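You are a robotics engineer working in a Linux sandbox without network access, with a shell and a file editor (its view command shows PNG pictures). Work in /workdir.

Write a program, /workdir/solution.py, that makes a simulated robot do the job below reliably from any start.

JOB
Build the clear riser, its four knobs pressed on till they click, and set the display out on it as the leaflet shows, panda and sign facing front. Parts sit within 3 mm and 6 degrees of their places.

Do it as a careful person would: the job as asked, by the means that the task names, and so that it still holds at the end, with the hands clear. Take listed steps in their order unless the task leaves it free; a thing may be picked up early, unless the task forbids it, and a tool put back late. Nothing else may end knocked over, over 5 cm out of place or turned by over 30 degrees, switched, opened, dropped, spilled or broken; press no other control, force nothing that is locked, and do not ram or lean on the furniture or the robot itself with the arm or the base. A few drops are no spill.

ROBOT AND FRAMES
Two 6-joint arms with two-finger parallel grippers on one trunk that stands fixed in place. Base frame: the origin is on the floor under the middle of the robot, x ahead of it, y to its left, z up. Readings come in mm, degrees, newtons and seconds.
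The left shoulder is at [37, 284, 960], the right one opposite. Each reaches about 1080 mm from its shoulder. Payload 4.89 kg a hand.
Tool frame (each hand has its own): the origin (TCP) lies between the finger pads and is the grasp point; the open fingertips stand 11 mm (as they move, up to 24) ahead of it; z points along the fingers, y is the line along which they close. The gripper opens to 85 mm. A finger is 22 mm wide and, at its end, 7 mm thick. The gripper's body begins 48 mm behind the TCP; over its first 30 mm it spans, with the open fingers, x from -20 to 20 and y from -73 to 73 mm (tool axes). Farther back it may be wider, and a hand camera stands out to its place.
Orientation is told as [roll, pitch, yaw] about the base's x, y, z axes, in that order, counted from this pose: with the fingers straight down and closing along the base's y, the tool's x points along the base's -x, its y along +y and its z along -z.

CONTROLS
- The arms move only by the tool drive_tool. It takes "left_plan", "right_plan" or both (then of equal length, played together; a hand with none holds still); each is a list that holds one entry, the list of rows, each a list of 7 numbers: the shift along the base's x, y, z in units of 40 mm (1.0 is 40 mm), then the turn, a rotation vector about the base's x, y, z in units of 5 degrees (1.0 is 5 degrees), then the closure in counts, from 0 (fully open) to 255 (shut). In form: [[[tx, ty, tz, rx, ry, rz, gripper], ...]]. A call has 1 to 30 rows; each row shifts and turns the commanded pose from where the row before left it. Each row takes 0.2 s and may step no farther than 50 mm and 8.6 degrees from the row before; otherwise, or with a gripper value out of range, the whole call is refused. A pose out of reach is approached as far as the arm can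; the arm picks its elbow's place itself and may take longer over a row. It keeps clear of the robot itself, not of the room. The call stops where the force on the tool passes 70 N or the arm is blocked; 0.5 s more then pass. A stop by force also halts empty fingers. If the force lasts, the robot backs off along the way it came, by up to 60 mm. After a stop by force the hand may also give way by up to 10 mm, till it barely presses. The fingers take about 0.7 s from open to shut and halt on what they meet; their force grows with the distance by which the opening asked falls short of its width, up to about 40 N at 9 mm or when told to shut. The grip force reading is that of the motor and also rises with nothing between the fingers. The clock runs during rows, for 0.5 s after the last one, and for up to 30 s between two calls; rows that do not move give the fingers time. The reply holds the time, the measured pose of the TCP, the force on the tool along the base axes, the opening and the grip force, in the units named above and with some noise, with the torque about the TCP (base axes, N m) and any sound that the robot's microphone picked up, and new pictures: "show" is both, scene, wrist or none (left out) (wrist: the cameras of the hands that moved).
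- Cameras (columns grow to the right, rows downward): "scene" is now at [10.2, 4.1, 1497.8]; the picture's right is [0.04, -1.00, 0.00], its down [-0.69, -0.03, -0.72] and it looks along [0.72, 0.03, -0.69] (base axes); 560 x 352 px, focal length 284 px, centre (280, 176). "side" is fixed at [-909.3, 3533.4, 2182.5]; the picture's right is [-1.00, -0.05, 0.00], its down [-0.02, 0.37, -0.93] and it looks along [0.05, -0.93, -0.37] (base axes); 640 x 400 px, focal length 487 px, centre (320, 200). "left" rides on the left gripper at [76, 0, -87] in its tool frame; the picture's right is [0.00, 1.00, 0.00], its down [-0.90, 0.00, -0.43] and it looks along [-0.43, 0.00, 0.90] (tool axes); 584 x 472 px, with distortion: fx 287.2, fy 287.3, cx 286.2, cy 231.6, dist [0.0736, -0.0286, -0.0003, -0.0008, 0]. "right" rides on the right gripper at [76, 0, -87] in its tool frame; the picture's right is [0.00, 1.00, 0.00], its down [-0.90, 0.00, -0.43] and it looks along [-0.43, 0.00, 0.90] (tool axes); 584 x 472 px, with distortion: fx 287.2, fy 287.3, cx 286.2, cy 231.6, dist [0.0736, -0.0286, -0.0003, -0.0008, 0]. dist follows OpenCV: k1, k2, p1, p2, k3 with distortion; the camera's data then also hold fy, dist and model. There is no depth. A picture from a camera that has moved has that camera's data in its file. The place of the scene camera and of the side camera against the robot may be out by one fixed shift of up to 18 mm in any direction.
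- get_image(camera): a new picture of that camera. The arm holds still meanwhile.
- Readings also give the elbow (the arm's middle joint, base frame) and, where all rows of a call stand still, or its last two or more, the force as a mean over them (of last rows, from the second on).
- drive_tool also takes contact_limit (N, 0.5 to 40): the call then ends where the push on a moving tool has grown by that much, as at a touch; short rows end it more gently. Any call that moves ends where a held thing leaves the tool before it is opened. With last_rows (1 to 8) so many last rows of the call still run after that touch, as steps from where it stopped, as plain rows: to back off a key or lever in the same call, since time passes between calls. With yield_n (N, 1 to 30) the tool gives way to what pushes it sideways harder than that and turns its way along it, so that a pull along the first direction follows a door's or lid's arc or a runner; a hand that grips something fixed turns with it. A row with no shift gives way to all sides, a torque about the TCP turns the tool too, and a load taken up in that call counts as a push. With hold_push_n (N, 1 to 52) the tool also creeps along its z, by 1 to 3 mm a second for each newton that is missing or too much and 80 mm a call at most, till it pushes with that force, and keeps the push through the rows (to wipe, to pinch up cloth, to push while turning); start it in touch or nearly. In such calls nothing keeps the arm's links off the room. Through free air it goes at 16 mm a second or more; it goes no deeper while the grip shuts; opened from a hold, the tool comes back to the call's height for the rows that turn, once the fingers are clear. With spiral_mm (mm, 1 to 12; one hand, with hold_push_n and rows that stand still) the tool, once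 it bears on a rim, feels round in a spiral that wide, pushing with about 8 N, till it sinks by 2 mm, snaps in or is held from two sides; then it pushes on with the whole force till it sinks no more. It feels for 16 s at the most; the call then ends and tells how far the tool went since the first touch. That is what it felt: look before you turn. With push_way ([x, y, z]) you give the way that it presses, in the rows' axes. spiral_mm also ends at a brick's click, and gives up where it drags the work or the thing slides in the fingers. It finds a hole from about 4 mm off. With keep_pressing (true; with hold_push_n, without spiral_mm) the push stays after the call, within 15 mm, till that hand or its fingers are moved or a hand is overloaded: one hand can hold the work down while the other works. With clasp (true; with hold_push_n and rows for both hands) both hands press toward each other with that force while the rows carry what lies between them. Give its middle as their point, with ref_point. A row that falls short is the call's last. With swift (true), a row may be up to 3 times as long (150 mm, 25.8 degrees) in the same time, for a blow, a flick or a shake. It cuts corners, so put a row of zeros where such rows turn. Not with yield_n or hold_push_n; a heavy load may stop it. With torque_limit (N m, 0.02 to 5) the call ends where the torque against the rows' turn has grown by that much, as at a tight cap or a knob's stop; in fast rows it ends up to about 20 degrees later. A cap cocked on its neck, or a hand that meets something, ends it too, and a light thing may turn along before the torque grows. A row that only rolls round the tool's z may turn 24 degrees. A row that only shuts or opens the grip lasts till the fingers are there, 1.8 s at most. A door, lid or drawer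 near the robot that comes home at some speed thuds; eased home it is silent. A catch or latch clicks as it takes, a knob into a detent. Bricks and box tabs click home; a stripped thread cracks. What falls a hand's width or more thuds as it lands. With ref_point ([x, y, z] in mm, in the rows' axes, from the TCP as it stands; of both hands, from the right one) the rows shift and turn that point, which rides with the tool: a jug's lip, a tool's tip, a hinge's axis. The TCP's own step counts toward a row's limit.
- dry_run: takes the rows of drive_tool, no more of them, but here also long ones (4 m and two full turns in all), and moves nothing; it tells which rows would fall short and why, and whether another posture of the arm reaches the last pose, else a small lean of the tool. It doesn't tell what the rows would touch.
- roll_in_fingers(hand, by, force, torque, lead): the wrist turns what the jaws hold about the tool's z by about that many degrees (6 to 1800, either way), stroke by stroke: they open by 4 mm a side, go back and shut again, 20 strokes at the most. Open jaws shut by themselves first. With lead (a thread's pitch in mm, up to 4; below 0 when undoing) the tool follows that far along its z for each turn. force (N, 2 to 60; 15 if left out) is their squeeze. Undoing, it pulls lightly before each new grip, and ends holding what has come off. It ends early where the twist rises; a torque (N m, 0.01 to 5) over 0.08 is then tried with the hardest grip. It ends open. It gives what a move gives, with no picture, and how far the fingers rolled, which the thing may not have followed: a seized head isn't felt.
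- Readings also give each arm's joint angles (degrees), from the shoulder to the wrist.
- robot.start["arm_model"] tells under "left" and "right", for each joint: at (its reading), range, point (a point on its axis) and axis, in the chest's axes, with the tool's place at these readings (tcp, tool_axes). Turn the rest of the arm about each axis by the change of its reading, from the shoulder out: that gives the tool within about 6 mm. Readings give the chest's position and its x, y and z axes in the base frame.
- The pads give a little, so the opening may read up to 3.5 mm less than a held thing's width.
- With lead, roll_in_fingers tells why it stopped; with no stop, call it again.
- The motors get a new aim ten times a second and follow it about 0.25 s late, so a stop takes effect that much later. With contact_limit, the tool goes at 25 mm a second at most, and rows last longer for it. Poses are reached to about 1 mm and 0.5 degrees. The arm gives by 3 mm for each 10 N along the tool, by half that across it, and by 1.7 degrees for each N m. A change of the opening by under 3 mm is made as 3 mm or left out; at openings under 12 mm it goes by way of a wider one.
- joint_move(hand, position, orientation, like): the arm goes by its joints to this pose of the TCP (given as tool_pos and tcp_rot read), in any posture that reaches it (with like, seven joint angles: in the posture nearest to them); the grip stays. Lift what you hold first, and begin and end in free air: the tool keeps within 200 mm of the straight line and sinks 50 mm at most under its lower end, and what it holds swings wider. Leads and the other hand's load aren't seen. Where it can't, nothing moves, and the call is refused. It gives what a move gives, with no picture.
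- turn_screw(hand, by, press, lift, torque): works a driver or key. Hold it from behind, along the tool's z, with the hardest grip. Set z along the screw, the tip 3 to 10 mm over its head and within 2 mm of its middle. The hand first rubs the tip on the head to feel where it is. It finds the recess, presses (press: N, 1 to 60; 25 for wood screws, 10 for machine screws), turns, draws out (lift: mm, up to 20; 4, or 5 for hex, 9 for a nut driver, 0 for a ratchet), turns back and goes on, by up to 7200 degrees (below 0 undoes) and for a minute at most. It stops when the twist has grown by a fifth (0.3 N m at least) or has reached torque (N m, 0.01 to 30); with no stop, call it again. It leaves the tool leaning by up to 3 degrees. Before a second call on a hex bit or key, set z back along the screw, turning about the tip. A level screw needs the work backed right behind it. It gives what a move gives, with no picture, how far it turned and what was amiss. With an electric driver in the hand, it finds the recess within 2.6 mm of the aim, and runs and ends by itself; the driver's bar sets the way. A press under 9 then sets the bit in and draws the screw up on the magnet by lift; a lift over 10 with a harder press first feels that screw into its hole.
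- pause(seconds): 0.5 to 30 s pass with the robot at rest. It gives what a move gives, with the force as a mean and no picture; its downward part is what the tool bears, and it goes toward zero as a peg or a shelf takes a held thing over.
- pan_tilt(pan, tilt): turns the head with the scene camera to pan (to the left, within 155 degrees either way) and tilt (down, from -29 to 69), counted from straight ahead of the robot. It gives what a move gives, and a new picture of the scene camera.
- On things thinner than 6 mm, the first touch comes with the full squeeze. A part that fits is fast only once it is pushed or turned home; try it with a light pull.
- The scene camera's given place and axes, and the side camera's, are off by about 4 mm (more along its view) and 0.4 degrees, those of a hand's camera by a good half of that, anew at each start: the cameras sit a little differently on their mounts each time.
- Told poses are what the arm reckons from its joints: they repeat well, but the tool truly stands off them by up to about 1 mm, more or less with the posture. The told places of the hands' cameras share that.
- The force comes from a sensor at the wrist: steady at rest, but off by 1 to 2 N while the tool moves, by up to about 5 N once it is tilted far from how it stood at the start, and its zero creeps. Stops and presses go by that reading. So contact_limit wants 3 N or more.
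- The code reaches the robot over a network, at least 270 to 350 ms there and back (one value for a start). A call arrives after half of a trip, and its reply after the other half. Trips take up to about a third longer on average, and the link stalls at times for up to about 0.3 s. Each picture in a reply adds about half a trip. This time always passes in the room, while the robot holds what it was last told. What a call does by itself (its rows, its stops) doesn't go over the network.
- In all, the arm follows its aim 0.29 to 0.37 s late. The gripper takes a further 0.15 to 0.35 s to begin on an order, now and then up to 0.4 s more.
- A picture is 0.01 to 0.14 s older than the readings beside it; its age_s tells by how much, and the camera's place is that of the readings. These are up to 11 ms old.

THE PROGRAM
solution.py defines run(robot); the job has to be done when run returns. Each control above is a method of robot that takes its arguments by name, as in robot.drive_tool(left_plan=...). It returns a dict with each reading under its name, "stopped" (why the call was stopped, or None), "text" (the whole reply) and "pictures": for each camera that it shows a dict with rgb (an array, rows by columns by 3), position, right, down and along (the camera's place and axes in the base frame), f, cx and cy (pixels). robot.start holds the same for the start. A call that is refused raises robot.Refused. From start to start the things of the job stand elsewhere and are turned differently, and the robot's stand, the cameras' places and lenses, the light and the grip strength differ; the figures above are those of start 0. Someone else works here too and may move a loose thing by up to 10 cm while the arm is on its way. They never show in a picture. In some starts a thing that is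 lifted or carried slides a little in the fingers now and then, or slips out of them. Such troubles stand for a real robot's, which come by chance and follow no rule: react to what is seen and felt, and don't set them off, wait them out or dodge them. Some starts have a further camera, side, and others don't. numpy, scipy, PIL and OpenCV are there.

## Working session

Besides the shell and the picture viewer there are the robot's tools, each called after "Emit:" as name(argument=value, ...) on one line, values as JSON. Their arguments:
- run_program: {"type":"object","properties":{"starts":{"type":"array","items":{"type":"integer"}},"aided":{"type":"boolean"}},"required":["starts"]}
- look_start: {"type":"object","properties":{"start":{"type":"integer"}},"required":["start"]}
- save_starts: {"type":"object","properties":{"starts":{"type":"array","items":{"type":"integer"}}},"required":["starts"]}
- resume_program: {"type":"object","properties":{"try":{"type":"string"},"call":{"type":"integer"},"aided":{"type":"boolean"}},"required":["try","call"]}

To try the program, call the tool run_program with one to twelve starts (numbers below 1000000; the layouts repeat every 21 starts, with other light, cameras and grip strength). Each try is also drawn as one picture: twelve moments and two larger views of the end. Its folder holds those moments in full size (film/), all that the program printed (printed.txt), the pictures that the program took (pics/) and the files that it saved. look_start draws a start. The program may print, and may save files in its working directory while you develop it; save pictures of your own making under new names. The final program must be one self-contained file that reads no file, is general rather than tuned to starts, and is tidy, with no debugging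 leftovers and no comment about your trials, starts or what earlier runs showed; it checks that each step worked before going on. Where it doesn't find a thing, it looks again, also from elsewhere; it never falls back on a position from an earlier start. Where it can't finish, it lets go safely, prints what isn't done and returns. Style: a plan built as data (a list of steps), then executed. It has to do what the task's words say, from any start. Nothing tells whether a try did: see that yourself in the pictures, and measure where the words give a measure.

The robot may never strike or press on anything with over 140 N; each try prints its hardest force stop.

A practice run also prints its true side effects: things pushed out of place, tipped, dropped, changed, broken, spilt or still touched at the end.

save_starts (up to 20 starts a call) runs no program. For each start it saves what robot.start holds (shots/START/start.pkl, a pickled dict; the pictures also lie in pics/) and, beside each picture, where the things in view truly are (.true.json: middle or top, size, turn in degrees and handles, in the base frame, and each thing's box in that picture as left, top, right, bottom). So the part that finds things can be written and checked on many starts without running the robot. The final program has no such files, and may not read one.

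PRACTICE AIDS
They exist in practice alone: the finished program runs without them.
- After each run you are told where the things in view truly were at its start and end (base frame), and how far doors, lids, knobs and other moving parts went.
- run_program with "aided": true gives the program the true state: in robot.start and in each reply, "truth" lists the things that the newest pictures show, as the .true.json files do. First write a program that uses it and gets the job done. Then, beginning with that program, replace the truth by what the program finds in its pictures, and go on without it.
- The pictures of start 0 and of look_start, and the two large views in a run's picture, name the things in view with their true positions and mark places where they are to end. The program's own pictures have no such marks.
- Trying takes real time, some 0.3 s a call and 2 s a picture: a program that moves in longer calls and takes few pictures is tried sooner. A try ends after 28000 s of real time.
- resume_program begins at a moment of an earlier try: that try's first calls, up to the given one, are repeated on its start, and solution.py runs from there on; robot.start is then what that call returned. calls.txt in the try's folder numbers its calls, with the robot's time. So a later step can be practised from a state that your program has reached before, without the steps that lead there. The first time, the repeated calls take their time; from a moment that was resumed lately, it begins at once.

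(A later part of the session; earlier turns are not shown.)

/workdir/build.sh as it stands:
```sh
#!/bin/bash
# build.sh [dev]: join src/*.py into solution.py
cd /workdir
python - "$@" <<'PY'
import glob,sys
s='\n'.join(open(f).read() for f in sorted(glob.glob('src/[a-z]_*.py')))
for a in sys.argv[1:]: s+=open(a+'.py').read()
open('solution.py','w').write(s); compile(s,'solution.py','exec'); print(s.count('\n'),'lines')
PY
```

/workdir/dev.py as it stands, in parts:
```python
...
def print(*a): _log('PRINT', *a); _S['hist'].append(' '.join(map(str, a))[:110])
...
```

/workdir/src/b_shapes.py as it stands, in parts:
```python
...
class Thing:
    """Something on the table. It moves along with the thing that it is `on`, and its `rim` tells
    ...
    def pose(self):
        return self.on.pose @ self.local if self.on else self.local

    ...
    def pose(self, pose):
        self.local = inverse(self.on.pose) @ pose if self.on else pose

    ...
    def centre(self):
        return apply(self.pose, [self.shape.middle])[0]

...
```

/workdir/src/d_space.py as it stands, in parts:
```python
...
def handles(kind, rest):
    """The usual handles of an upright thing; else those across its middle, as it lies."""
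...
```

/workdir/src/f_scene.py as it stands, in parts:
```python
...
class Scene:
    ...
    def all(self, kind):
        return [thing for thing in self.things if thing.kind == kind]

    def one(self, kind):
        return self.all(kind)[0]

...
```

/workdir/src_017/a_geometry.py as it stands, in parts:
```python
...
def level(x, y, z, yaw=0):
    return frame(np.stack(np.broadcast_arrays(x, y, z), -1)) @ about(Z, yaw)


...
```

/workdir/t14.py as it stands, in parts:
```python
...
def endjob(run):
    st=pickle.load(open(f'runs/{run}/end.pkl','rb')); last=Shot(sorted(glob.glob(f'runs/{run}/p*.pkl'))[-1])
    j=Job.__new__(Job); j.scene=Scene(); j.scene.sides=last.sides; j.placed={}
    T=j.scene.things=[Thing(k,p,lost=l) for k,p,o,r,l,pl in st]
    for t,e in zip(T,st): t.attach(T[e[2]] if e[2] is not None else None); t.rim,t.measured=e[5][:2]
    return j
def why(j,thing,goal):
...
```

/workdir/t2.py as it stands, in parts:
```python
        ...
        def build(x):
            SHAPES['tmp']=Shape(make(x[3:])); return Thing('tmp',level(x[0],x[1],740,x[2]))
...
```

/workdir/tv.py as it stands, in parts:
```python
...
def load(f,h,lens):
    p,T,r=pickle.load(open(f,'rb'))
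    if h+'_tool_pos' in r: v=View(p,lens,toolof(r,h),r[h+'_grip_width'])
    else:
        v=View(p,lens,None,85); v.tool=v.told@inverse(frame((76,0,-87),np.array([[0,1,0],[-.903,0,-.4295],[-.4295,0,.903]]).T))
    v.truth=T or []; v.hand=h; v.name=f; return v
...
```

Emit:
run_program(starts=[0,2,6,7,9,10,13,16], aided=true)

```text
start 0: the program ran to its end; ended at 284 s after 111 calls; force stops 0; side effects: none; picture: runs/021_start0/film.png
truly, at the start (base frame, mm): riser plinth middle [903.0, 40.0, 756.0], turned -91.0 degrees; riser post middle [956.0, 454.0, 801.0], turned -89.0 degrees; riser post middle [956.0, 406.0, 801.0], turned -89.0 degrees; riser post middle [957.0, 358.0, 801.0], turned -89.0 degrees; riser post middle [958.0, 310.0, 801.0], turned -89.0 degrees; clear riser deck middle [688.0, 64.0, 755.0], turned 97.0 degrees; small cocoa tub middle [789.0, -239.0, 784.0], turned -104.0 degrees; small cocoa tub middle [968.0, -341.0, 784.0], turned 11.0 degrees; panda ornament middle [854.0, -469.0, 780.0], turned 110.0 degrees; oblong sweet dish middle [653.0, -201.0, 750.0], turned 82.0 degrees; foil truffle middle [660.0, -376.0, 750.0], turned 139.0 degrees; foil truffle middle [856.0, -224.0, 750.0], turned 96.0 degrees; foil truffle middle [882.0, -393.0, 750.0], turned -79.0 degrees; roast sample tin middle [784.0, 308.0, 771.0], turned -175.0 degrees; roast sample tin middle [787.0, 554.0, 771.0], turned 82.0 degrees; roast sample tin middle [705.0, 303.0, 771.0], turned 136.0 degrees
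truly, at the end (base frame, mm): riser plinth middle [797.0, 51.0, 756.0], turned -90.0 degrees; riser post middle [955.0, 454.0, 801.0], turned -89.0 degrees; riser post middle [956.0, 406.0, 801.0], turned -89.0 degrees; riser post middle [1057.0, 406.0, 747.0], turned 172.0 degrees; riser post middle [870.0, 215.0, 803.0], turned -104.0 degrees; clear riser deck middle [631.0, 65.0, 755.0], turned 90.0 degrees; small cocoa tub middle [789.0, -239.0, 784.0], turned -104.0 degrees; small cocoa tub middle [968.0, -341.0, 784.0], turned 11.0 degrees; panda ornament middle [854.0, -469.0, 780.0], turned 110.0 degrees; oblong sweet dish middle [653.0, -201.0, 750.0], turned 82.0 degrees; foil truffle middle [660.0, -376.0, 750.0], turned 139.0 degrees; foil truffle middle [856.0, -224.0, 750.0], turned 96.0 degrees; foil truffle middle [882.0, -393.0, 750.0], turned -79.0 degrees; roast sample tin middle [784.0, 308.0, 771.0], turned -175.0 degrees; roast sample tin middle [787.0, 554.0, 771.0], turned 82.0 degrees; roast sample tin middle [705.0, 303.0, 771.0], turned 136.0 degrees
1 setbacks; ["FAILED stand post 2 in the plinth Failure('there is no way to take the post')"]

start 2: the program ran to its end; ended at 378 s after 145 calls; force stops 0; side effects: none; picture: runs/021_start2/film.png
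truly, at the start (base frame, mm): riser plinth middle [886.0, -51.0, 756.0], turned -95.0 degrees; riser post middle [924.0, 331.0, 801.0], turned -86.0 degrees; riser post middle [927.0, 283.0, 801.0], turned -86.0 degrees; riser post middle [930.0, 235.0, 801.0], turned -86.0 degrees; riser post middle [933.0, 187.0, 801.0], turned -86.0 degrees; clear riser deck middle [684.0, -63.0, 755.0], turned -95.0 degrees; small cocoa tub middle [868.0, -457.0, 784.0], turned 138.0 degrees; small cocoa tub middle [1133.0, -289.0, 784.0], turned 85.0 degrees; panda ornament middle [822.0, -323.0, 780.0], turned 153.0 degrees; oblong sweet dish middle [1026.0, -314.0, 750.0], turned 87.0 degrees; foil truffle middle [866.0, -547.0, 750.0], turned -105.0 degrees; foil truffle middle [662.0, -339.0, 750.0], turned 154.0 degrees; foil truffle middle [755.0, -348.0, 750.0], turned -39.0 degrees; roast sample tin middle [681.0, 217.0, 771.0], turned -125.0 degrees; roast sample tin middle [940.0, 420.0, 771.0], turned 119.0 degrees; roast sample tin middle [774.0, 209.0, 771.0], turned 160.0 degrees
truly, at the end (base frame, mm): riser plinth middle [804.0, -32.0, 756.0], turned -91.0 degrees; riser post middle [836.0, 343.0, 748.0], turned -105.0 degrees; riser post middle [876.0, -196.0, 803.0], turned -165.0 degrees; riser post middle [926.0, 139.0, 759.0], turned 56.0 degrees; riser post middle [879.0, 131.0, 803.0], turned -90.0 degrees; clear riser deck middle [621.0, -62.0, 755.0], turned -90.0 degrees; small cocoa tub middle [868.0, -457.0, 784.0], turned 138.0 degrees; small cocoa tub middle [1133.0, -289.0, 784.0], turned 85.0 degrees; panda ornament middle [822.0, -323.0, 780.0], turned 153.0 degrees; oblong sweet dish middle [1026.0, -314.0, 750.0], turned 87.0 degrees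; foil truffle middle [866.0, -547.0, 750.0], turned -105.0 degrees; foil truffle middle [662.0, -339.0, 750.0], turned 154.0 degrees; foil truffle middle [755.0, -348.0, 750.0], turned -39.0 degrees; roast sample tin middle [681.0, 217.0, 771.0], turned -125.0 degrees; roast sample tin middle [940.0, 420.0, 771.0], turned 119.0 degrees; roast sample tin middle [774.0, 209.0, 771.0], turned 160.0 degrees
2 setbacks; ["FAILED stand post 3 in the plinth Failure('there is no way to take the post')"]

start 6: the program ran to its end; ended at 393 s after 158 calls; force stops 0; side effects: none; picture: runs/021_start6/film.png
truly, at the start (base frame, mm): riser plinth middle [885.0, -33.0, 756.0], turned -87.0 degrees; riser post middle [930.0, 358.0, 801.0], turned -88.0 degrees; riser post middle [931.0, 310.0, 801.0], turned -88.0 degrees; riser post middle [933.0, 262.0, 801.0], turned -88.0 degrees; riser post middle [934.0, 214.0, 801.0], turned -88.0 degrees; clear riser deck middle [672.0, -51.0, 755.0], turned -89.0 degrees; small cocoa tub middle [841.0, -503.0, 784.0], turned 95.0 degrees; small cocoa tub middle [850.0, -407.0, 784.0], turned -45.0 degrees; panda ornament middle [813.0, -302.0, 780.0], turned -164.0 degrees; oblong sweet dish middle [958.0, -344.0, 750.0], turned -30.0 degrees; foil truffle middle [699.0, -500.0, 750.0], turned 53.0 degrees; foil truffle middle [731.0, -312.0, 750.0], turned -170.0 degrees; foil truffle middle [777.0, -383.0, 750.0], turned 49.0 degrees; roast sample tin middle [737.0, 443.0, 771.0], turned -21.0 degrees; roast sample tin middle [761.0, 272.0, 771.0], turned 4.0 degrees; roast sample tin middle [680.0, 369.0, 771.0], turned 160.0 degrees
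truly, at the end (base frame, mm): riser plinth middle [806.0, -11.0, 756.0], turned -89.0 degrees; riser post middle [801.0, 151.0, 803.0], turned -101.0 degrees; riser post middle [881.0, -174.0, 803.0], turned -163.0 degrees; riser post middle [937.0, 245.0, 805.0], turned 140.0 degrees; riser post middle [877.0, 152.0, 803.0], turned -90.0 degrees; clear riser deck middle [623.0, -50.0, 755.0], turned -90.0 degrees; small cocoa tub middle [841.0, -503.0, 784.0], turned 95.0 degrees; small cocoa tub middle [850.0, -407.0, 784.0], turned -45.0 degrees; panda ornament middle [813.0, -302.0, 780.0], turned -164.0 degrees; oblong sweet dish middle [958.0, -344.0, 750.0], turned -30.0 degrees; foil truffle middle [699.0, -500.0, 750.0], turned 53.0 degrees; foil truffle middle [731.0, -312.0, 750.0], turned -170.0 degrees; foil truffle middle [777.0, -383.0, 750.0], turned 49.0 degrees; roast sample tin middle [737.0, 443.0, 771.0], turned -21.0 degrees; roast sample tin middle [761.0, 272.0, 771.0], turned 4.0 degrees; roast sample tin middle [680.0, 369.0, 771.0], turned 160.0 degrees
1 setbacks; ["FAILED stand post 4 in the plinth Failure('there is no way to take the post')"]

start 7: the program ran to its end; ended at 274 s after 108 calls; force stops 0; side effects: none; picture: runs/021_start7/film.png
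truly, at the start (base frame, mm): riser plinth middle [865.0, -21.0, 756.0], turned -91.0 degrees; riser post middle [902.0, 451.0, 801.0], turned -87.0 degrees; riser post middle [904.0, 403.0, 801.0], turned -87.0 degrees; riser post middle [907.0, 355.0, 801.0], turned -87.0 degrees; riser post middle [909.0, 307.0, 801.0], turned -87.0 degrees; clear riser deck middle [678.0, 46.0, 755.0], turned -94.0 degrees; small cocoa tub middle [788.0, -397.0, 784.0], turned -48.0 degrees; small cocoa tub middle [656.0, -419.0, 784.0], turned -171.0 degrees; panda ornament middle [871.0, -351.0, 780.0], turned 104.0 degrees; oblong sweet dish middle [1058.0, -297.0, 750.0], turned 175.0 degrees; foil truffle middle [943.0, -277.0, 750.0], turned -143.0 degrees; foil truffle middle [1013.0, -386.0, 750.0], turned -180.0 degrees; foil truffle middle [912.0, -417.0, 750.0], turned -93.0 degrees; roast sample tin middle [694.0, 343.0, 771.0], turned 82.0 degrees; roast sample tin middle [696.0, 276.0, 771.0], turned -31.0 degrees; roast sample tin middle [807.0, 493.0, 771.0], turned -12.0 degrees
truly, at the end (base frame, mm): riser plinth middle [802.0, 16.0, 756.0], turned -91.0 degrees; riser post middle [902.0, 451.0, 801.0], turned -87.0 degrees; riser post middle [905.0, 403.0, 801.0], turned -87.0 degrees; riser post middle [819.0, 284.0, 748.0], turned 35.0 degrees; riser post middle [877.0, 179.0, 803.0], turned -90.0 degrees; clear riser deck middle [619.0, 44.0, 755.0], turned -90.0 degrees; small cocoa tub middle [788.0, -397.0, 784.0], turned -48.0 degrees; small cocoa tub middle [656.0, -419.0, 784.0], turned -171.0 degrees; panda ornament middle [871.0, -351.0, 780.0], turned 104.0 degrees; oblong sweet dish middle [1058.0, -297.0, 750.0], turned 175.0 degrees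; foil truffle middle [943.0, -277.0, 750.0], turned -143.0 degrees; foil truffle middle [912.0, -417.0, 750.0], turned -93.0 degrees; roast sample tin middle [694.0, 343.0, 771.0], turned 82.0 degrees; roast sample tin middle [696.0, 276.0, 771.0], turned -31.0 degrees; roast sample tin middle [807.0, 493.0, 771.0], turned -12.0 degrees; cocoa sign middle [650.0, -258.0, 776.0], turned -102.0 degrees
1 setbacks; ["FAILED stand post 2 in the plinth Failure('there is no way to take the post')"]

start 9: the program ran to its end; ended at 325 s after 122 calls; force stops 0; side effects: none; picture: runs/021_start9/film.png
truly, at the start (base frame, mm): riser plinth middle [868.0, 160.0, 756.0], turned -88.0 degrees; riser post middle [930.0, 543.0, 801.0], turned -90.0 degrees; riser post middle [930.0, 495.0, 801.0], turned -90.0 degrees; riser post middle [930.0, 447.0, 801.0], turned -90.0 degrees; riser post middle [930.0, 399.0, 801.0], turned -90.0 degrees; clear riser deck middle [679.0, 146.0, 755.0], turned -93.0 degrees; small cocoa tub middle [777.0, -241.0, 784.0], turned -162.0 degrees; small cocoa tub middle [1050.0, -4.0, 784.0], turned -148.0 degrees; panda ornament middle [710.0, -342.0, 780.0], turned 80.0 degrees; oblong sweet dish middle [833.0, -131.0, 750.0], turned -102.0 degrees; foil truffle middle [929.0, -337.0, 750.0], turned -25.0 degrees; foil truffle middle [714.0, -112.0, 750.0], turned -139.0 degrees; foil truffle middle [882.0, -364.0, 750.0], turned -139.0 degrees; roast sample tin middle [1003.0, 465.0, 771.0], turned -16.0 degrees; roast sample tin middle [1004.0, 602.0, 771.0], turned -48.0 degrees; roast sample tin middle [688.0, 537.0, 771.0], turned -92.0 degrees
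truly, at the end (base frame, mm): riser plinth middle [806.0, 123.0, 756.0], turned -89.0 degrees; riser post middle [930.0, 543.0, 801.0], turned -90.0 degrees; riser post middle [930.0, 495.0, 801.0], turned -90.0 degrees; riser post middle [1048.0, 275.0, 747.0], turned -2.0 degrees; riser post middle [876.0, 287.0, 803.0], turned -89.0 degrees; clear riser deck middle [621.0, 145.0, 755.0], turned -90.0 degrees; small cocoa tub middle [777.0, -241.0, 784.0], turned -162.0 degrees; small cocoa tub middle [1050.0, -4.0, 784.0], turned -148.0 degrees; panda ornament middle [710.0, -342.0, 780.0], turned 80.0 degrees; oblong sweet dish middle [833.0, -131.0, 750.0], turned -102.0 degrees; foil truffle middle [929.0, -337.0, 750.0], turned -25.0 degrees; foil truffle middle [714.0, -112.0, 750.0], turned -139.0 degrees; foil truffle middle [882.0, -364.0, 750.0], turned -139.0 degrees; roast sample tin middle [1003.0, 465.0, 771.0], turned -16.0 degrees; roast sample tin middle [1004.0, 602.0, 771.0], turned -48.0 degrees; roast sample tin middle [688.0, 537.0, 771.0], turned -92.0 degrees
1 setbacks; ["FAILED stand post 2 in the plinth Failure('there is no way to take the post')"]

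start 10: the program ran to its end; ended at 500 s after 189 calls; force stops 0; side effects: none; picture: runs/021_start10/film.png
truly, at the start (base frame, mm): riser plinth middle [879.0, -82.0, 756.0], turned -88.0 degrees; riser post middle [926.0, 342.0, 801.0], turned -90.0 degrees; riser post middle [926.0, 294.0, 801.0], turned -90.0 degrees; riser post middle [926.0, 246.0, 801.0], turned -90.0 degrees; riser post middle [926.0, 198.0, 801.0], turned -90.0 degrees; clear riser deck middle [679.0, -59.0, 755.0], turned -94.0 degrees; small cocoa tub middle [659.0, -306.0, 784.0], turned 81.0 degrees; small cocoa tub middle [929.0, -352.0, 784.0], turned 166.0 degrees; panda ornament middle [995.0, -522.0, 780.0], turned 15.0 degrees; oblong sweet dish middle [770.0, -337.0, 750.0], turned -99.0 degrees; foil truffle middle [924.0, -545.0, 750.0], turned -28.0 degrees; foil truffle middle [1087.0, -240.0, 750.0], turned -71.0 degrees; foil truffle middle [686.0, -568.0, 750.0], turned -59.0 degrees; roast sample tin middle [733.0, 294.0, 771.0], turned -134.0 degrees; roast sample tin middle [848.0, 405.0, 771.0], turned -91.0 degrees; roast sample tin middle [1002.0, 276.0, 771.0], turned -15.0 degrees
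truly, at the end (base frame, mm): riser plinth middle [804.0, -41.0, 756.0], turned -90.0 degrees; riser post middle [926.0, 342.0, 801.0], turned -90.0 degrees; riser post middle [926.0, 294.0, 801.0], turned -90.0 degrees; riser post middle [1033.0, 35.0, 748.0], turned -180.0 degrees; riser post middle [877.0, 122.0, 803.0], turned -91.0 degrees; clear riser deck middle [621.0, -58.0, 755.0], turned -90.0 degrees; small cocoa tub middle [659.0, -306.0, 784.0], turned 81.0 degrees; small cocoa tub middle [929.0, -352.0, 784.0], turned 166.0 degrees; panda ornament middle [995.0, -522.0, 780.0], turned 15.0 degrees; oblong sweet dish middle [770.0, -337.0, 750.0], turned -99.0 degrees; foil truffle middle [924.0, -545.0, 750.0], turned -28.0 degrees; foil truffle middle [686.0, -568.0, 750.0], turned -59.0 degrees; roast sample tin middle [733.0, 294.0, 771.0], turned -134.0 degrees; roast sample tin middle [848.0, 405.0, 771.0], turned -91.0 degrees; roast sample tin middle [1002.0, 276.0, 771.0], turned -15.0 degrees; cocoa sign middle [762.0, -446.0, 776.0], turned -92.0 degrees
1 setbacks; ["FAILED stand post 2 in the plinth Failure('there is no way to take the post')"]

start 13: the program ran to its end; ended at 552 s after 200 calls; force stops 0; side effects: none; picture: runs/021_start13/film.png
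truly, at the start (base frame, mm): riser plinth middle [1009.0, -108.0, 756.0], turned -170.0 degrees; riser post middle [941.0, 372.0, 801.0], turned -102.0 degrees; riser post middle [931.0, 325.0, 801.0], turned -102.0 degrees; riser post middle [921.0, 278.0, 801.0], turned -102.0 degrees; riser post middle [911.0, 231.0, 801.0], turned -102.0 degrees; clear riser deck middle [690.0, 36.0, 755.0], turned -90.0 degrees; small cocoa tub middle [650.0, -211.0, 784.0], turned 112.0 degrees; small cocoa tub middle [755.0, -475.0, 784.0], turned -90.0 degrees; panda ornament middle [737.0, -272.0, 780.0], turned -63.0 degrees; oblong sweet dish middle [835.0, -365.0, 750.0], turned 82.0 degrees; foil truffle middle [950.0, -472.0, 750.0], turned -77.0 degrees; foil truffle middle [601.0, -108.0, 750.0], turned -79.0 degrees; foil truffle middle [749.0, -393.0, 750.0], turned 155.0 degrees; roast sample tin middle [653.0, 380.0, 771.0], turned -5.0 degrees; roast sample tin middle [791.0, 489.0, 771.0], turned 13.0 degrees; roast sample tin middle [805.0, 200.0, 771.0], turned 44.0 degrees
truly, at the end (base frame, mm): riser plinth middle [801.0, -21.0, 756.0], turned -91.0 degrees; riser post middle [941.0, 372.0, 801.0], turned -102.0 degrees; riser post middle [931.0, 325.0, 801.0], turned -102.0 degrees; riser post middle [877.0, 141.0, 803.0], turned -106.0 degrees; riser post middle [823.0, 165.0, 767.0], turned -14.0 degrees; clear riser deck middle [618.0, 35.0, 755.0], turned -90.0 degrees; small cocoa tub middle [650.0, -211.0, 784.0], turned 112.0 degrees; small cocoa tub middle [755.0, -475.0, 784.0], turned -90.0 degrees; panda ornament middle [737.0, -272.0, 780.0], turned -63.0 degrees; oblong sweet dish middle [835.0, -365.0, 750.0], turned 82.0 degrees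; foil truffle middle [950.0, -472.0, 750.0], turned -77.0 degrees; foil truffle middle [749.0, -393.0, 750.0], turned 155.0 degrees; roast sample tin middle [653.0, 380.0, 771.0], turned -5.0 degrees; roast sample tin middle [791.0, 489.0, 771.0], turned 13.0 degrees; roast sample tin middle [805.0, 201.0, 771.0], turned 44.0 degrees; cocoa sign middle [648.0, -344.0, 776.0], turned -72.0 degrees
4 setbacks; ["FAILED stand post 2 in the plinth Failure('there is no way to take the post')"]

start 16: the program ran to its end; ended at 381 s after 139 calls; force stops 0; side effects: none; picture: runs/021_start16/film.png
truly, at the start (base frame, mm): riser plinth middle [998.0, -78.0, 756.0], turned 3.0 degrees; riser post middle [937.0, 489.0, 801.0], turned -101.0 degrees; riser post middle [928.0, 442.0, 801.0], turned -101.0 degrees; riser post middle [918.0, 395.0, 801.0], turned -101.0 degrees; riser post middle [909.0, 347.0, 801.0], turned -101.0 degrees; clear riser deck middle [682.0, 28.0, 755.0], turned -90.0 degrees; small cocoa tub middle [990.0, -247.0, 784.0], turned -21.0 degrees; small cocoa tub middle [774.0, -451.0, 784.0], turned -56.0 degrees; panda ornament middle [877.0, -475.0, 780.0], turned -95.0 degrees; oblong sweet dish middle [1001.0, -384.0, 750.0], turned 140.0 degrees; foil truffle middle [733.0, -341.0, 750.0], turned 19.0 degrees; foil truffle middle [851.0, -223.0, 750.0], turned 99.0 degrees; foil truffle middle [873.0, -291.0, 750.0], turned -133.0 degrees; roast sample tin middle [716.0, 413.0, 771.0], turned 134.0 degrees; roast sample tin middle [749.0, 311.0, 771.0], turned 110.0 degrees; roast sample tin middle [787.0, 120.0, 771.0], turned 122.0 degrees
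truly, at the end (base frame, mm): riser plinth middle [806.0, 3.0, 756.0], turned -88.0 degrees; riser post middle [937.0, 489.0, 801.0], turned -101.0 degrees; riser post middle [928.0, 442.0, 801.0], turned -101.0 degrees; riser post middle [854.0, 276.0, 748.0], turned -25.0 degrees; riser post middle [873.0, 169.0, 803.0], turned -134.0 degrees; clear riser deck middle [620.0, 28.0, 755.0], turned -90.0 degrees; small cocoa tub middle [990.0, -247.0, 784.0], turned -21.0 degrees; small cocoa tub middle [774.0, -451.0, 784.0], turned -56.0 degrees; panda ornament middle [877.0, -475.0, 780.0], turned -95.0 degrees; oblong sweet dish middle [1001.0, -384.0, 750.0], turned 140.0 degrees; foil truffle middle [733.0, -341.0, 750.0], turned 19.0 degrees; foil truffle middle [851.0, -223.0, 750.0], turned 99.0 degrees; foil truffle middle [873.0, -291.0, 750.0], turned -133.0 degrees; roast sample tin middle [716.0, 413.0, 771.0], turned 134.0 degrees; roast sample tin middle [749.0, 311.0, 771.0], turned 110.0 degrees; roast sample tin middle [651.0, 290.0, 771.0], turned 137.0 degrees
1 setbacks; ["FAILED stand post 2 in the plinth Failure('there is no way to take the post')"]
```

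```bash
cd /workdir
python fr.py 021 | grep -v 'GRADE\|END' | cut -c1-200; python - <<'E'
from t14 import *
for n in (0,2,6,7,9,10,13,16):
    r=f'021_start{n}'; j=endjob(r); P=[t for t in j.scene.all('post') if t.rest!='upright' or t.on is None]
    T=pickle.load(open(f'runs/{r}/endtruth.pkl','rb'))
    print(n,[(t.rest,t.centre.round().tolist(),t.pose[:3,2].round(2).tolist(),t.on and t.on.kind) for t in P],[(o['centre'],o['tilt']) for o in T if 'post' in o['name'] and o.get('tilt',0)>4 and 'block' not in o['name']])
j=endjob('021_start7'); t=[t for t in j.scene.all('post') if t.rest!='upright'][0]; why(j,t,j.scene.one('plinth').pose@level(163,73.5,7))
print(handles('post','lying 0'))
E
```

```text
== 021_start0
  214 DROP post id(lying0/90 e112) !FAILED stand post 2 in the plinth Failure('there is no way to take the post')
== 021_start10
  213 DROP post id-nox7 id(lying0/90 e348) !FAILED stand post 2 in the plinth Failure('there is no way to take the post')
== 021_start13
  129 DROP truffle id(upright/0) mv
  221 !noclose truffle id(upright/0) mv id(upright/0) mv !plinth OUT id(upright/0) mv
  435 DROP post id(lying0/0 e129) mv
  535 !FAILED stand post 2 in the plinth Failure('there is no way to take the post')
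== 021_start16
  297 DROP post id-no id(lying0/0 e152) !FAILED stand post 2 in the plinth Failure('there is no way to take the post')
== 021_start2
  222 DROP post id(lying0/0 e123) mv
  321 DROP post id(lying0/106 e141) !FAILED stand post 3 in the plinth Failure('there is no way to take the post')
== 021_start6
  235 DROP post id(lying0/0 e95) mv
  376 !FAILED stand post 4 in the plinth Failure('there is no way to take the post')
== 021_start7
  220 DROP post id(lying0/0 e174) !FAILED stand post 2 in the plinth Failure('there is no way to take the post')
== 021_start9
  237 DROP post id-no id(lying0/90 e17) !FAILED stand post 2 in the plinth Failure('there is no way to take the post')
0 [('lying 0', [1063.0, 294.0, 748.0], [0.03, -1.0, 0.0], None)] [([1057.0, 406.0, 747.0], 90)]
2 [('lying 0', [1050.0, 263.0, 748.0], [-0.1, 0.99, 0.0], None), ('lying 0', [1067.0, 137.0, 748.0], [0.04, 1.0, 0.0], None)] [([836.0, 343.0, 748.0], 90), ([926.0, 139.0, 759.0], 106)]
6 [('lying 0', [1021.0, 453.0, 756.0], [0.04, -0.98, -0.17], None)] [([937.0, 245.0, 805.0], 20)]
7 [('lying 0', [1052.0, 132.0, 758.0], [-0.14, 0.99, -0.04], None)] [([819.0, 284.0, 748.0], 90)]
9 [('lying 0', [1045.0, 274.0, 764.0], [-0.06, -1.0, 0.02], None)] [([1048.0, 275.0, 747.0], 90)]
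10 [('lying 0', [779.0, -313.0, 748.0], [0.99, -0.17, 0.0], 'dish')] [([1033.0, 35.0, 748.0], 90)]
13 [('lying 0', [1050.0, 250.0, 756.0], [-0.2, 0.96, 0.17], None)] [([823.0, 165.0, 767.0], 90)]
16 [('lying 0', [1025.0, 177.0, 748.0], [-0.08, -1.0, 0.0], None)] [([854.0, 276.0, 748.0], 90)]
1 leave n 402 best overlap -39.5 lean 35 at [ 11.  -18.3  24.2   0. ] world [ 855.8 -135.6  799.5]
1 take unreachable spare 59 roll [97.3 96.8 96.3 96.  95.7 95.4 95.3 95.2]
-1 leave n 738 best overlap -39.5 lean 35 at [ 11.  -18.3  24.2   0. ] world [ 853.3 -140.7  799.5]
-1 take unreachable spare -42 roll []
[Handle(width=np.float64(14.994482955181283), depths=(1.2,), azimuths=(0, 180), at=(0, 0), shifts=(0, -2, 2), squeeze=13, gap=7, lean=55, turns=15, hover=0, cost=0, rest='lying 0')]
```

```bash
cd /workdir && cat src/a_geometry.py src/b_shapes.py
```

```text
"""Build the clear riser and set the cocoa display out on it as the leaflet shows.

The hand cameras find every part and are calibrated on the deck's printed outlines. The plinth
is drawn to where both arms reach it. Each step of PLAN then looks at its part, chooses a grasp
that is free at both ends, carries the part low, seats it by touch and looks at the result.
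Lengths are in mm, angles in degrees, forces in newtons; poses are 4x4 matrices in the base frame.
"""
from contextlib import suppress
from dataclasses import dataclass, field
from functools import cache, cached_property
from itertools import compress, islice, product

import cv2
import numpy as np
from scipy.optimize import least_squares
from scipy.spatial import ConvexHull
from scipy.spatial.transform import Rotation

TABLE = 740.0
X, Y, Z = np.eye(3)
inverse = np.linalg.inv


class Setback(Exception):
    """An attempt went wrong in a way that another look and another try may mend."""


# ------------------------------------------------------------------------------------ geometry

def length(vectors):
    return np.linalg.norm(vectors, axis=-1)


def frame(position=(0, 0, 0), rotation=np.eye(3)):
    """Poses from positions and rotation matrices; leading axes broadcast."""
    position, rotation = np.asarray(position, float), np.asarray(rotation, float)
    poses = np.zeros(np.broadcast_shapes(position.shape[:-1], rotation.shape[:-2]) + (4, 4))
    poses[..., :3, :3], poses[..., :3, 3], poses[..., 3, 3] = rotation, position, 1
    return poses


def turned(vectors):
    """Poses that only turn, by these rotation vectors."""
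    vectors = np.asarray(vectors, float)
    matrices = Rotation.from_rotvec(vectors.reshape(-1, 3), degrees=True).as_matrix()
    return frame(rotation=matrices.reshape(vectors.shape[:-1] + (3, 3)))


def about(axis, angles):
    return turned(np.multiply.outer(angles, axis))


def level(x, y, z, yaw=0):
    return frame(np.stack(np.broadcast_arrays(x, y, z), -1)) @ about(Z, yaw)


def raised(poses, height):
    return frame(np.multiply.outer(height, Z)) @ poses


def nudged(pose, change, pivot=(0, 0, 0)):
    """The pose shifted by change[:3] and turned by change[3:] about a pivot, in its own axes."""
    return pose @ frame(np.add(pivot, change[:3])) @ turned(change[3:]) @ frame(np.negative(pivot))


def apply(poses, points):
    return np.asarray(points) @ poses[..., :3, :3].swapaxes(-1, -2) + poses[..., None, :3, 3]


def place_of(poses):
    return poses[..., :3, 3]


def yaw_of(poses):
    return np.degrees(np.arctan2(poses[..., 1, 0], poses[..., 0, 0]))


def tilt_of(poses):
    return np.degrees(np.arccos(np.clip(poses[..., 2, 2], -1, 1)))


def angle_between(first, second):
    trace = (first[..., :3, :3] * second[..., :3, :3]).sum((-1, -2))
    return np.degrees(np.arccos(np.clip((trace - 1) / 2, -1, 1)))


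def wrap(angles):
    return (angles + 180) % 360 - 180


def grid(*axes):
    """All combinations of the values, one array for each axis."""
    return [a.ravel() for a in np.meshgrid(*axes, indexing="ij")]


def outline(half_x, half_y, corner):
    """The corners of a rounded rectangle."""
    arc = np.radians(np.linspace(0, 90, 7 if corner > 6 else 3))
    quarter = np.c_[half_x - corner * (1 - np.cos(arc)), half_y - corner * (1 - np.sin(arc))]
    return np.vstack([quarter, quarter[::-1] * (-1, 1), -quarter, quarter[::-1] * (1, -1)])


def spread_over(spans, spacing):
    """Where evenly spaced points fall on a chain of spans: on which span, and at what share."""
    walked = np.r_[0, np.cumsum(spans)]
    stops = np.arange(0, walked[-1], spacing)
    span = np.searchsorted(walked, stops, "right") - 1
    return span, ((stops - walked[span]) / spans[span])[:, None]


def trace(corners, spacing):
    """Evenly spaced points around a polygon."""
    sides = np.roll(corners, -1, 0) - corners
    side, share = spread_over(length(sides), spacing)
    return corners[side] + share * sides[side]

# -------------------------------------------------------------------------------------- shapes
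# A thing's origin is the middle of its underside and its front is its own -y side.

@dataclass(eq=False)
class Part:
    """A convex piece of a thing. Its role is "solid", "support" (things may stand on it),
    "print" (a flat patch), "line" (a printed outline) or "clear" (solid, but not to be seen)."""
    colour: str
    points: np.ndarray
    role: str = "solid"

    @cached_property
    def hull(self):
        return ConvexHull(self.points)

    @cached_property
    def planes(self):
        return np.unique(self.hull.equations.round(4), axis=0)

    def silhouette(self, eye):
        """The two ends of each edge that parts the facets facing the eye from the others."""
        hull = self.hull
        facing = hull.equations[:, :3] @ eye + hull.equations[:, 3] > 0
        facet, corner = np.nonzero(facing[:, None] & ~facing[hull.neighbors])
        return [self.points[hull.simplices[facet, (corner + i) % 3]] for i in (1, 2)]

    def moved(self, pose):
        return Part(self.colour, apply(pose, self.points), self.role)

    def contains(self, points):
        return (points @ self.planes[:, :3].T + self.planes[:, 3]).max(-1) < -0.05

    def crossed(self, starts, ways, first, last):
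        """Whether the lines start + t * way pass through the part, for t from first to last."""
        outside = starts @ self.planes[:, :3].T + self.planes[:, 3] + 0.6
        rate = ways @ self.planes[:, :3].T + 1e-9
        crossing = -outside / rate
        enters = np.where(rate < 0, crossing, first).max(-1).clip(min=first)
        return enters < np.where(rate > 0, crossing, last).min(-1).clip(max=last)

    def surface(self, count):
        """Points spread over the surface, and their normals."""
        if self.role == "line":
            ring = self.points[:len(self.points) // 2]
            points = trace(ring, length(ring - np.roll(ring, 1, 0)).sum() / count)
            return points, np.tile(Z, (len(points), 1))
        corners = self.points[self.hull.simplices]
        area = np.cumsum(length(np.cross(*(corners[:, 1:] - corners[:, :1]).swapaxes(0, 1))))
        facet = np.searchsorted(area, (np.arange(count) + 0.5) / count * area[-1])
        weights = np.random.default_rng(0).dirichlet((1, 1, 1), count)
        return np.einsum("nk,nkd->nd", weights, corners[facet]), self.hull.equations[facet, :3]


def slab(colour, half_x, half_y, bottom, top, at=(0, 0), corner=0.2, role="solid"):
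    ring = outline(half_x, half_y, corner) + at
    return Part(colour, np.vstack([np.c_[ring, np.full(len(ring), z)] for z in (top, bottom)]), role)


def soft_box(colour, half_x, half_y, bottom, top, radius):
    """A box with all of its edges rounded."""
    insets = [(radius * (1 - np.cos(a)), radius * (1 - np.sin(a))) for a in np.radians([0, 45, 80])]
    return Part(colour, np.vstack([
        slab(colour, half_x - side, half_y - side, bottom + end, top - end, corner=radius - side).points
        for side, end in insets]))


def lathe(colour, profile, at=(0, 0), role="solid"):
    angles = np.radians(np.arange(0, 360, 15))
    rings = [np.c_[r * np.cos(angles), r * np.sin(angles), np.full(24, z)] for r, z in profile]
    return Part(colour, np.vstack(rings) + (*at, 0), role)


def drum(colour, radius, bottom, top, at=(0, 0), role="solid"):
    return lathe(colour, [(radius, top), (radius, bottom)], at, role)


def egg(colour, centre, radii, turn=(0, 0, 0)):
    ball = lathe(colour, [(np.cos(a), np.sin(a)) for a in np.radians(np.arange(-80, 90, 20))])
    rotation = Rotation.from_euler("xyz", turn, degrees=True).as_matrix()
    return Part(colour, ball.points * radii).moved(frame(centre, rotation))


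# The ways of resting, by how far the thing has tipped over and has rolled about its own axis.
RESTS = {"upright": (0, 0), "on its head": (150, 0), "upside down": (180, 0),
         **{f"lying {roll}": (90, roll) for roll in range(0, 360, 45)}}
LYING = list(RESTS)[3:]


@cache
def tipped(rest):
    return about(Y, RESTS[rest][0]) @ about(Z, RESTS[rest][1])


@dataclass(eq=False)
class Shape:
    """What a kind of thing looks like, and the ways in which it comes to rest on level ground.
    It looks the same again after a turn by `repeat`."""
    parts: list
    repeat: int = 360
    rests: tuple = ("upright",)

    @cached_property
    def points(self):
        return np.vstack([part.points for part in self.parts])

    @cached_property
    def middle(self):
        return (self.points.min(0) + self.points.max(0)) / 2

    @cached_property
    def radius(self):
        return length(self.points - self.middle).max()

    @cache
    def resting(self, rest):
        """Its pose over the origin when it rests this way: rocked till its weight lies lowest."""
        if rest == "upright":
            return frame()
        poses = turned(np.transpose(grid(*[np.arange(-12, 13)] * 2, 0))) @ tipped(rest)
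        below = poses[:, 2, :3] @ (self.samples[0].mean(0) - self.points).T
        pose = poses[(below.max(1) + 0.03 * angle_between(poses, tipped(rest))).argmin()]
        pose = pose @ frame(-self.middle)
        return raised(pose, -apply(pose, self.points)[:, 2].min())

    @cached_property
    def solids(self):
        return [part for part in self.parts if part.role in ("solid", "support")]

    @cached_property
    def samples(self):
        """Points on the visible surface, with their normals and the bits of their colours."""
        coloured = [part for part in self.parts if part.colour]
        total = sum(part.hull.area ** 0.5 for part in coloured)
        found = []
        for part in coloured:
            points, normals = part.surface(int(260 * part.hull.area ** 0.5 / total))
            bare = np.ones(len(points), bool)
            for other in self.parts:
                if other.role not in ("clear", "line"):
                    bare &= ~other.contains(points)
            found.append((points[bare], normals[bare], np.full(bare.sum(), bits_of(part))))
        return [np.concatenate(column) for column in zip(*found)]


POST_HOLES = [(-163, 73.5), (163, 73.5), (-163, -2.5), (163, -2.5)]
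SOCKETS = {"yellow": (-125, -60), "orange": (-55, -60), "blue": (15, -60)}
SLOT = (110, -60)
MARKS = {"green tub": (-112, -3.1), "red tub": (-43, -3.1), "panda": (28.1, -3.1),
         "dish": (103.2, -3.1)}
RACK_HOLES = [(x, 0) for x in (-72, -24, 24, 72)]
PLINTH_TOP, DECK_TOP, DISH_FLOOR, SHOULDER = 20, 5, 4, 98


def plinth_shape():
    flat = dict(bottom=PLINTH_TOP - 0.1, top=PLINTH_TOP + 0.1, role="print")
    parts = [slab("wood", 189.8, 94.7, 0, PLINTH_TOP, role="support"),
             slab("brass", 44.8, 8, PLINTH_TOP, PLINTH_TOP + 12, SLOT)]
    parts += [drum("", 3.9, at=at, **flat) for at in POST_HOLES]
    for colour, (x, y) in SOCKETS.items():
        parts += [drum(colour, 19.6, at=(x, y), **flat),
                  slab(colour, 22, 6.8, at=(x, y - 28.1), **flat)]
    return Shape(parts)


def deck_shape():
    line = dict(bottom=DECK_TOP - 0.5, top=DECK_TOP - 0.4, role="line")
    return Shape([slab("line", 30.3, 24.3, at=MARKS["green tub"], corner=4, **line),
                  slab("line", 30.3, 24.3, at=MARKS["red tub"], corner=4, **line),
                  drum("line", 27.4, at=MARKS["panda"], **line),
                  slab("line", 29.3, 51.3, at=MARKS["dish"], corner=4, **line),
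                  slab("", 180, 57.5, 0, DECK_TOP, role="clear"),
                  slab("", 148, 2, DECK_TOP, 30, (0, 55.5), role="clear")])


def tin_shape(colour):
    return Shape([drum(colour, 17.6, 0, 49.5), drum(colour, 18.3, 49.5, 61.5),
                  drum("label", 17.8, 19, 40, role="print")], 15, ("upright", "lying 0"))


def tub_shape(colour):
    return Shape([soft_box(colour, 27.4, 21.3, 0, 84, 3.4), soft_box(colour, 29, 23, 76.6, 88, 3.9),
                  slab("label", 20.1, 21.5, 15.6, 60.8, role="print")],
                 180, ("upright", "lying 0", "lying 90"))


def dish_shape():
    walls = [slab("", 1.5, 48, 0, 20, (x, 0), role="clear") for x in (-26.3, 26.3)]
    walls += [slab("", 25, 1.5, 0, 20, (0, y), role="clear") for y in (-49.3, 49.3)]
    return Shape([slab("rim", 26.5, 49.4, 19.7, 19.8, corner=11, role="line"), *walls,
                  slab("paper glare", 20, 43, 0, DISH_FLOOR - 1, corner=8, role="floor")],
                 180, ("upright", "upside down", "lying 0"))


def panda_shape():
    parts = [drum("lawn", 26.3, 0, 5.5), egg("paper glare", (0, 2.9, 26.4), (20.3, 18, 21.7)),
             egg("paper glare", (0, -0.2, 58.9), (18.7, 16.4, 16.4))]
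    for side in (-1, 1):
        parts += [egg("black", (side * 13.1, 0.6, 73.2), (5.6, 2.7, 5.8)),
                  egg("black", (side * 6.3, -13, 59.5), (4.5, 3, 5)),
                  egg("black", (side * 15.1, -6.2, 36.8), (5.8, 12.6, 6), (21.5, 0, -19.5 * side)),
                  egg("black", (side * 12.4, -14.7, 15.5), (8.2, 10.6, 6.9))]
    return Shape(parts, rests=("upright", *LYING))


def leaflet_shape():
    parts = [slab("paper label", 211, 1.5, 1, 70, role="print"), slab("", 212, 1, 0, 304)]
    return Shape([part.moved(about(X, -29.5)) for part in parts])


SHAPES = {
    "plinth": plinth_shape(),
    "deck": deck_shape(),
    "leaflet": leaflet_shape(),
    "rack": Shape([slab("wood", 95, 25, 0, 18)], repeat=180),
    "holder": Shape([slab("wood", 45, 22, 0, 6), slab("wood", 45, 8, 6, 18)], repeat=180),
    "post": Shape([drum("steel", 3.6, 0, 13), drum("steel", 7.5, 13, SHOULDER),
                   drum("steel", 7.5, SHOULDER - 0.1, SHOULDER + 0.1, role="print"),
                   lathe("steel", [(3.8, SHOULDER), (3.8, 112), (2.6, 113.3)])], 15, ("lying 0",)),
    "sign": Shape([slab("purple", 40, 2, 0, 60)], rests=("lying 270", "lying 90")),
    "knob": Shape([lathe("brass", [(10, 0), (9.9, 13.5), (9, 16.3), (5.5, 18)]),
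                   drum("black", 4, -0.1, 0.1, role="print")],
                  15, ("upright", "lying 0", "upside down")),
    "dish": dish_shape(),
    "panda": panda_shape(),
    "truffle": Shape([lathe("foil", [(10.6, 0), (10.8, 7), (10.6, 11), (9.3, 14.5), (6.3, 17.3),
                                     (2.5, 19.5)]), drum("foil", 10.6, -0.1, 0.1, role="print")],
                     15, ("upright", "lying 0", "on its head")),
    **{f"{colour} tin": tin_shape(colour) for colour in SOCKETS},
    **{f"{colour} tub": tub_shape(colour) for colour in ("green", "red")},
}
SIGN_IN_HOLDER = frame((0, 0, 6))
SHAPES["sign in holder"] = Shape(
    [SHAPES["sign"].parts[0].moved(SIGN_IN_HOLDER), *SHAPES["holder"].parts], repeat=180)


class Thing:
    """Something on the table. It moves along with the thing that it is `on`, and its `rim` tells
    how deep it sits in a hole of that thing, or over a peg."""

    def __init__(self, kind, pose, on=None, rim=0, lost=False):
        self.kind, self.on, self.rim, self.lost = kind, on, rim, lost
        self.pose, self.misses = pose, 0
        self.measured = False       # whether its yaw is known better than one picture tells it
        self.seats = []             # where it was last bound for, and where it was taken from

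    @property
    def pose(self):
        return self.on.pose @ self.local if self.on else self.local

    @pose.setter
    def pose(self, pose):
        self.local = inverse(self.on.pose) @ pose if self.on else pose

    @property
    def seat(self):
        return Seat(self.on, self.local, self.rim)

    def lose(self):
        self.lost, self.seats = True, [self.seat]

    def attach(self, base):
        pose, self.on = self.pose, base
        self.pose = pose

    @property
    def shape(self):
        return SHAPES[self.kind]

    @property
    def centre(self):
        return apply(self.pose, [self.shape.middle])[0]

    @property
    def rest(self):
        up = self.pose[2]
        return max(RESTS, key=lambda rest: tipped(rest)[2] @ up)

    @property
    def lies(self):
        return 0 < RESTS[self.rest][0] < 180

    @property
    def shows_yaw(self):
        return self.shape.repeat > 15 or self.lies

    def rides_on(self, other):
        return self is other or (self.on is not None and self.on.rides_on(other))


@dataclass
class Seat:
    """A place for a thing, in the frame of the thing under it or, without one, on the table."""
    base: Thing
    place: np.ndarray
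    rim: float = 0

    @property
    def pose(self):
        return self.base.pose @ self.place if self.base else self.place

    def holds(self, thing):
        """Whether the thing sits here, well within what the job allows."""
        miss, repeat = inverse(self.pose) @ thing.pose, thing.shape.repeat
        turn = abs((yaw_of(miss) + repeat / 2) % repeat - repeat / 2) * thing.shows_yaw
        near = length(place_of(miss)) < (3 if thing.kind == "deck" else 2)
        return thing.on is self.base and near and max(turn, tilt_of(miss)) < 4

    def receive(self, thing):
        thing.on, thing.local, thing.rim, thing.measured = self.base, self.place, self.rim, False


# --------------------------------------------------------------------------------- the gripper

OPEN = 85.3


def fingertip(opening):
    """How far the fingertips stand ahead of the TCP; they swing forward as they close."""
    return np.sqrt(57.5 ** 2 - (opening / 2 - 5.5) ** 2) - 33


def finger_parts(opening):
    """Pad, back and knuckle of both fingers in the tool frame, from rows of
    (half width, inner y, outer y, z)."""
    y, tip = opening / 2, fingertip(opening)
    pad = [(11, y, y + 7.3, tip), (11, y, y + 7.3, tip - 37.5)]
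    back = [(8, y + 7, y + 10.5, tip - 8.5), (8, y + 7, y + 12.5, tip - 11.5),
            (11, y + 7, y + 14, tip - 37.5)]
    knuckle = [(13.5, y + 3, y + 14, tip - 37.5), (19.5, y + 2, y + 31, tip - 49),
               (19.5, 8, 62 + y / 4, -75)]
    return [Part("", np.array([(sx * half, sy * edge, z) for half, *edges, z in rows
                               for edge in edges for sx in (-1, 1)]))
            for rows in (pad, back, knuckle) for sy in (-1, 1)]


PALM = slab("", 22, 30, -80, -54)
WRIST = [drum("", 42, -150, -80), slab("", 30, 26, -125, -72, (72, 0)),
         slab("", 12, 26, -120, -68, (-48, 0))]
FOREARM = drum("", 62, -300, -150)
```

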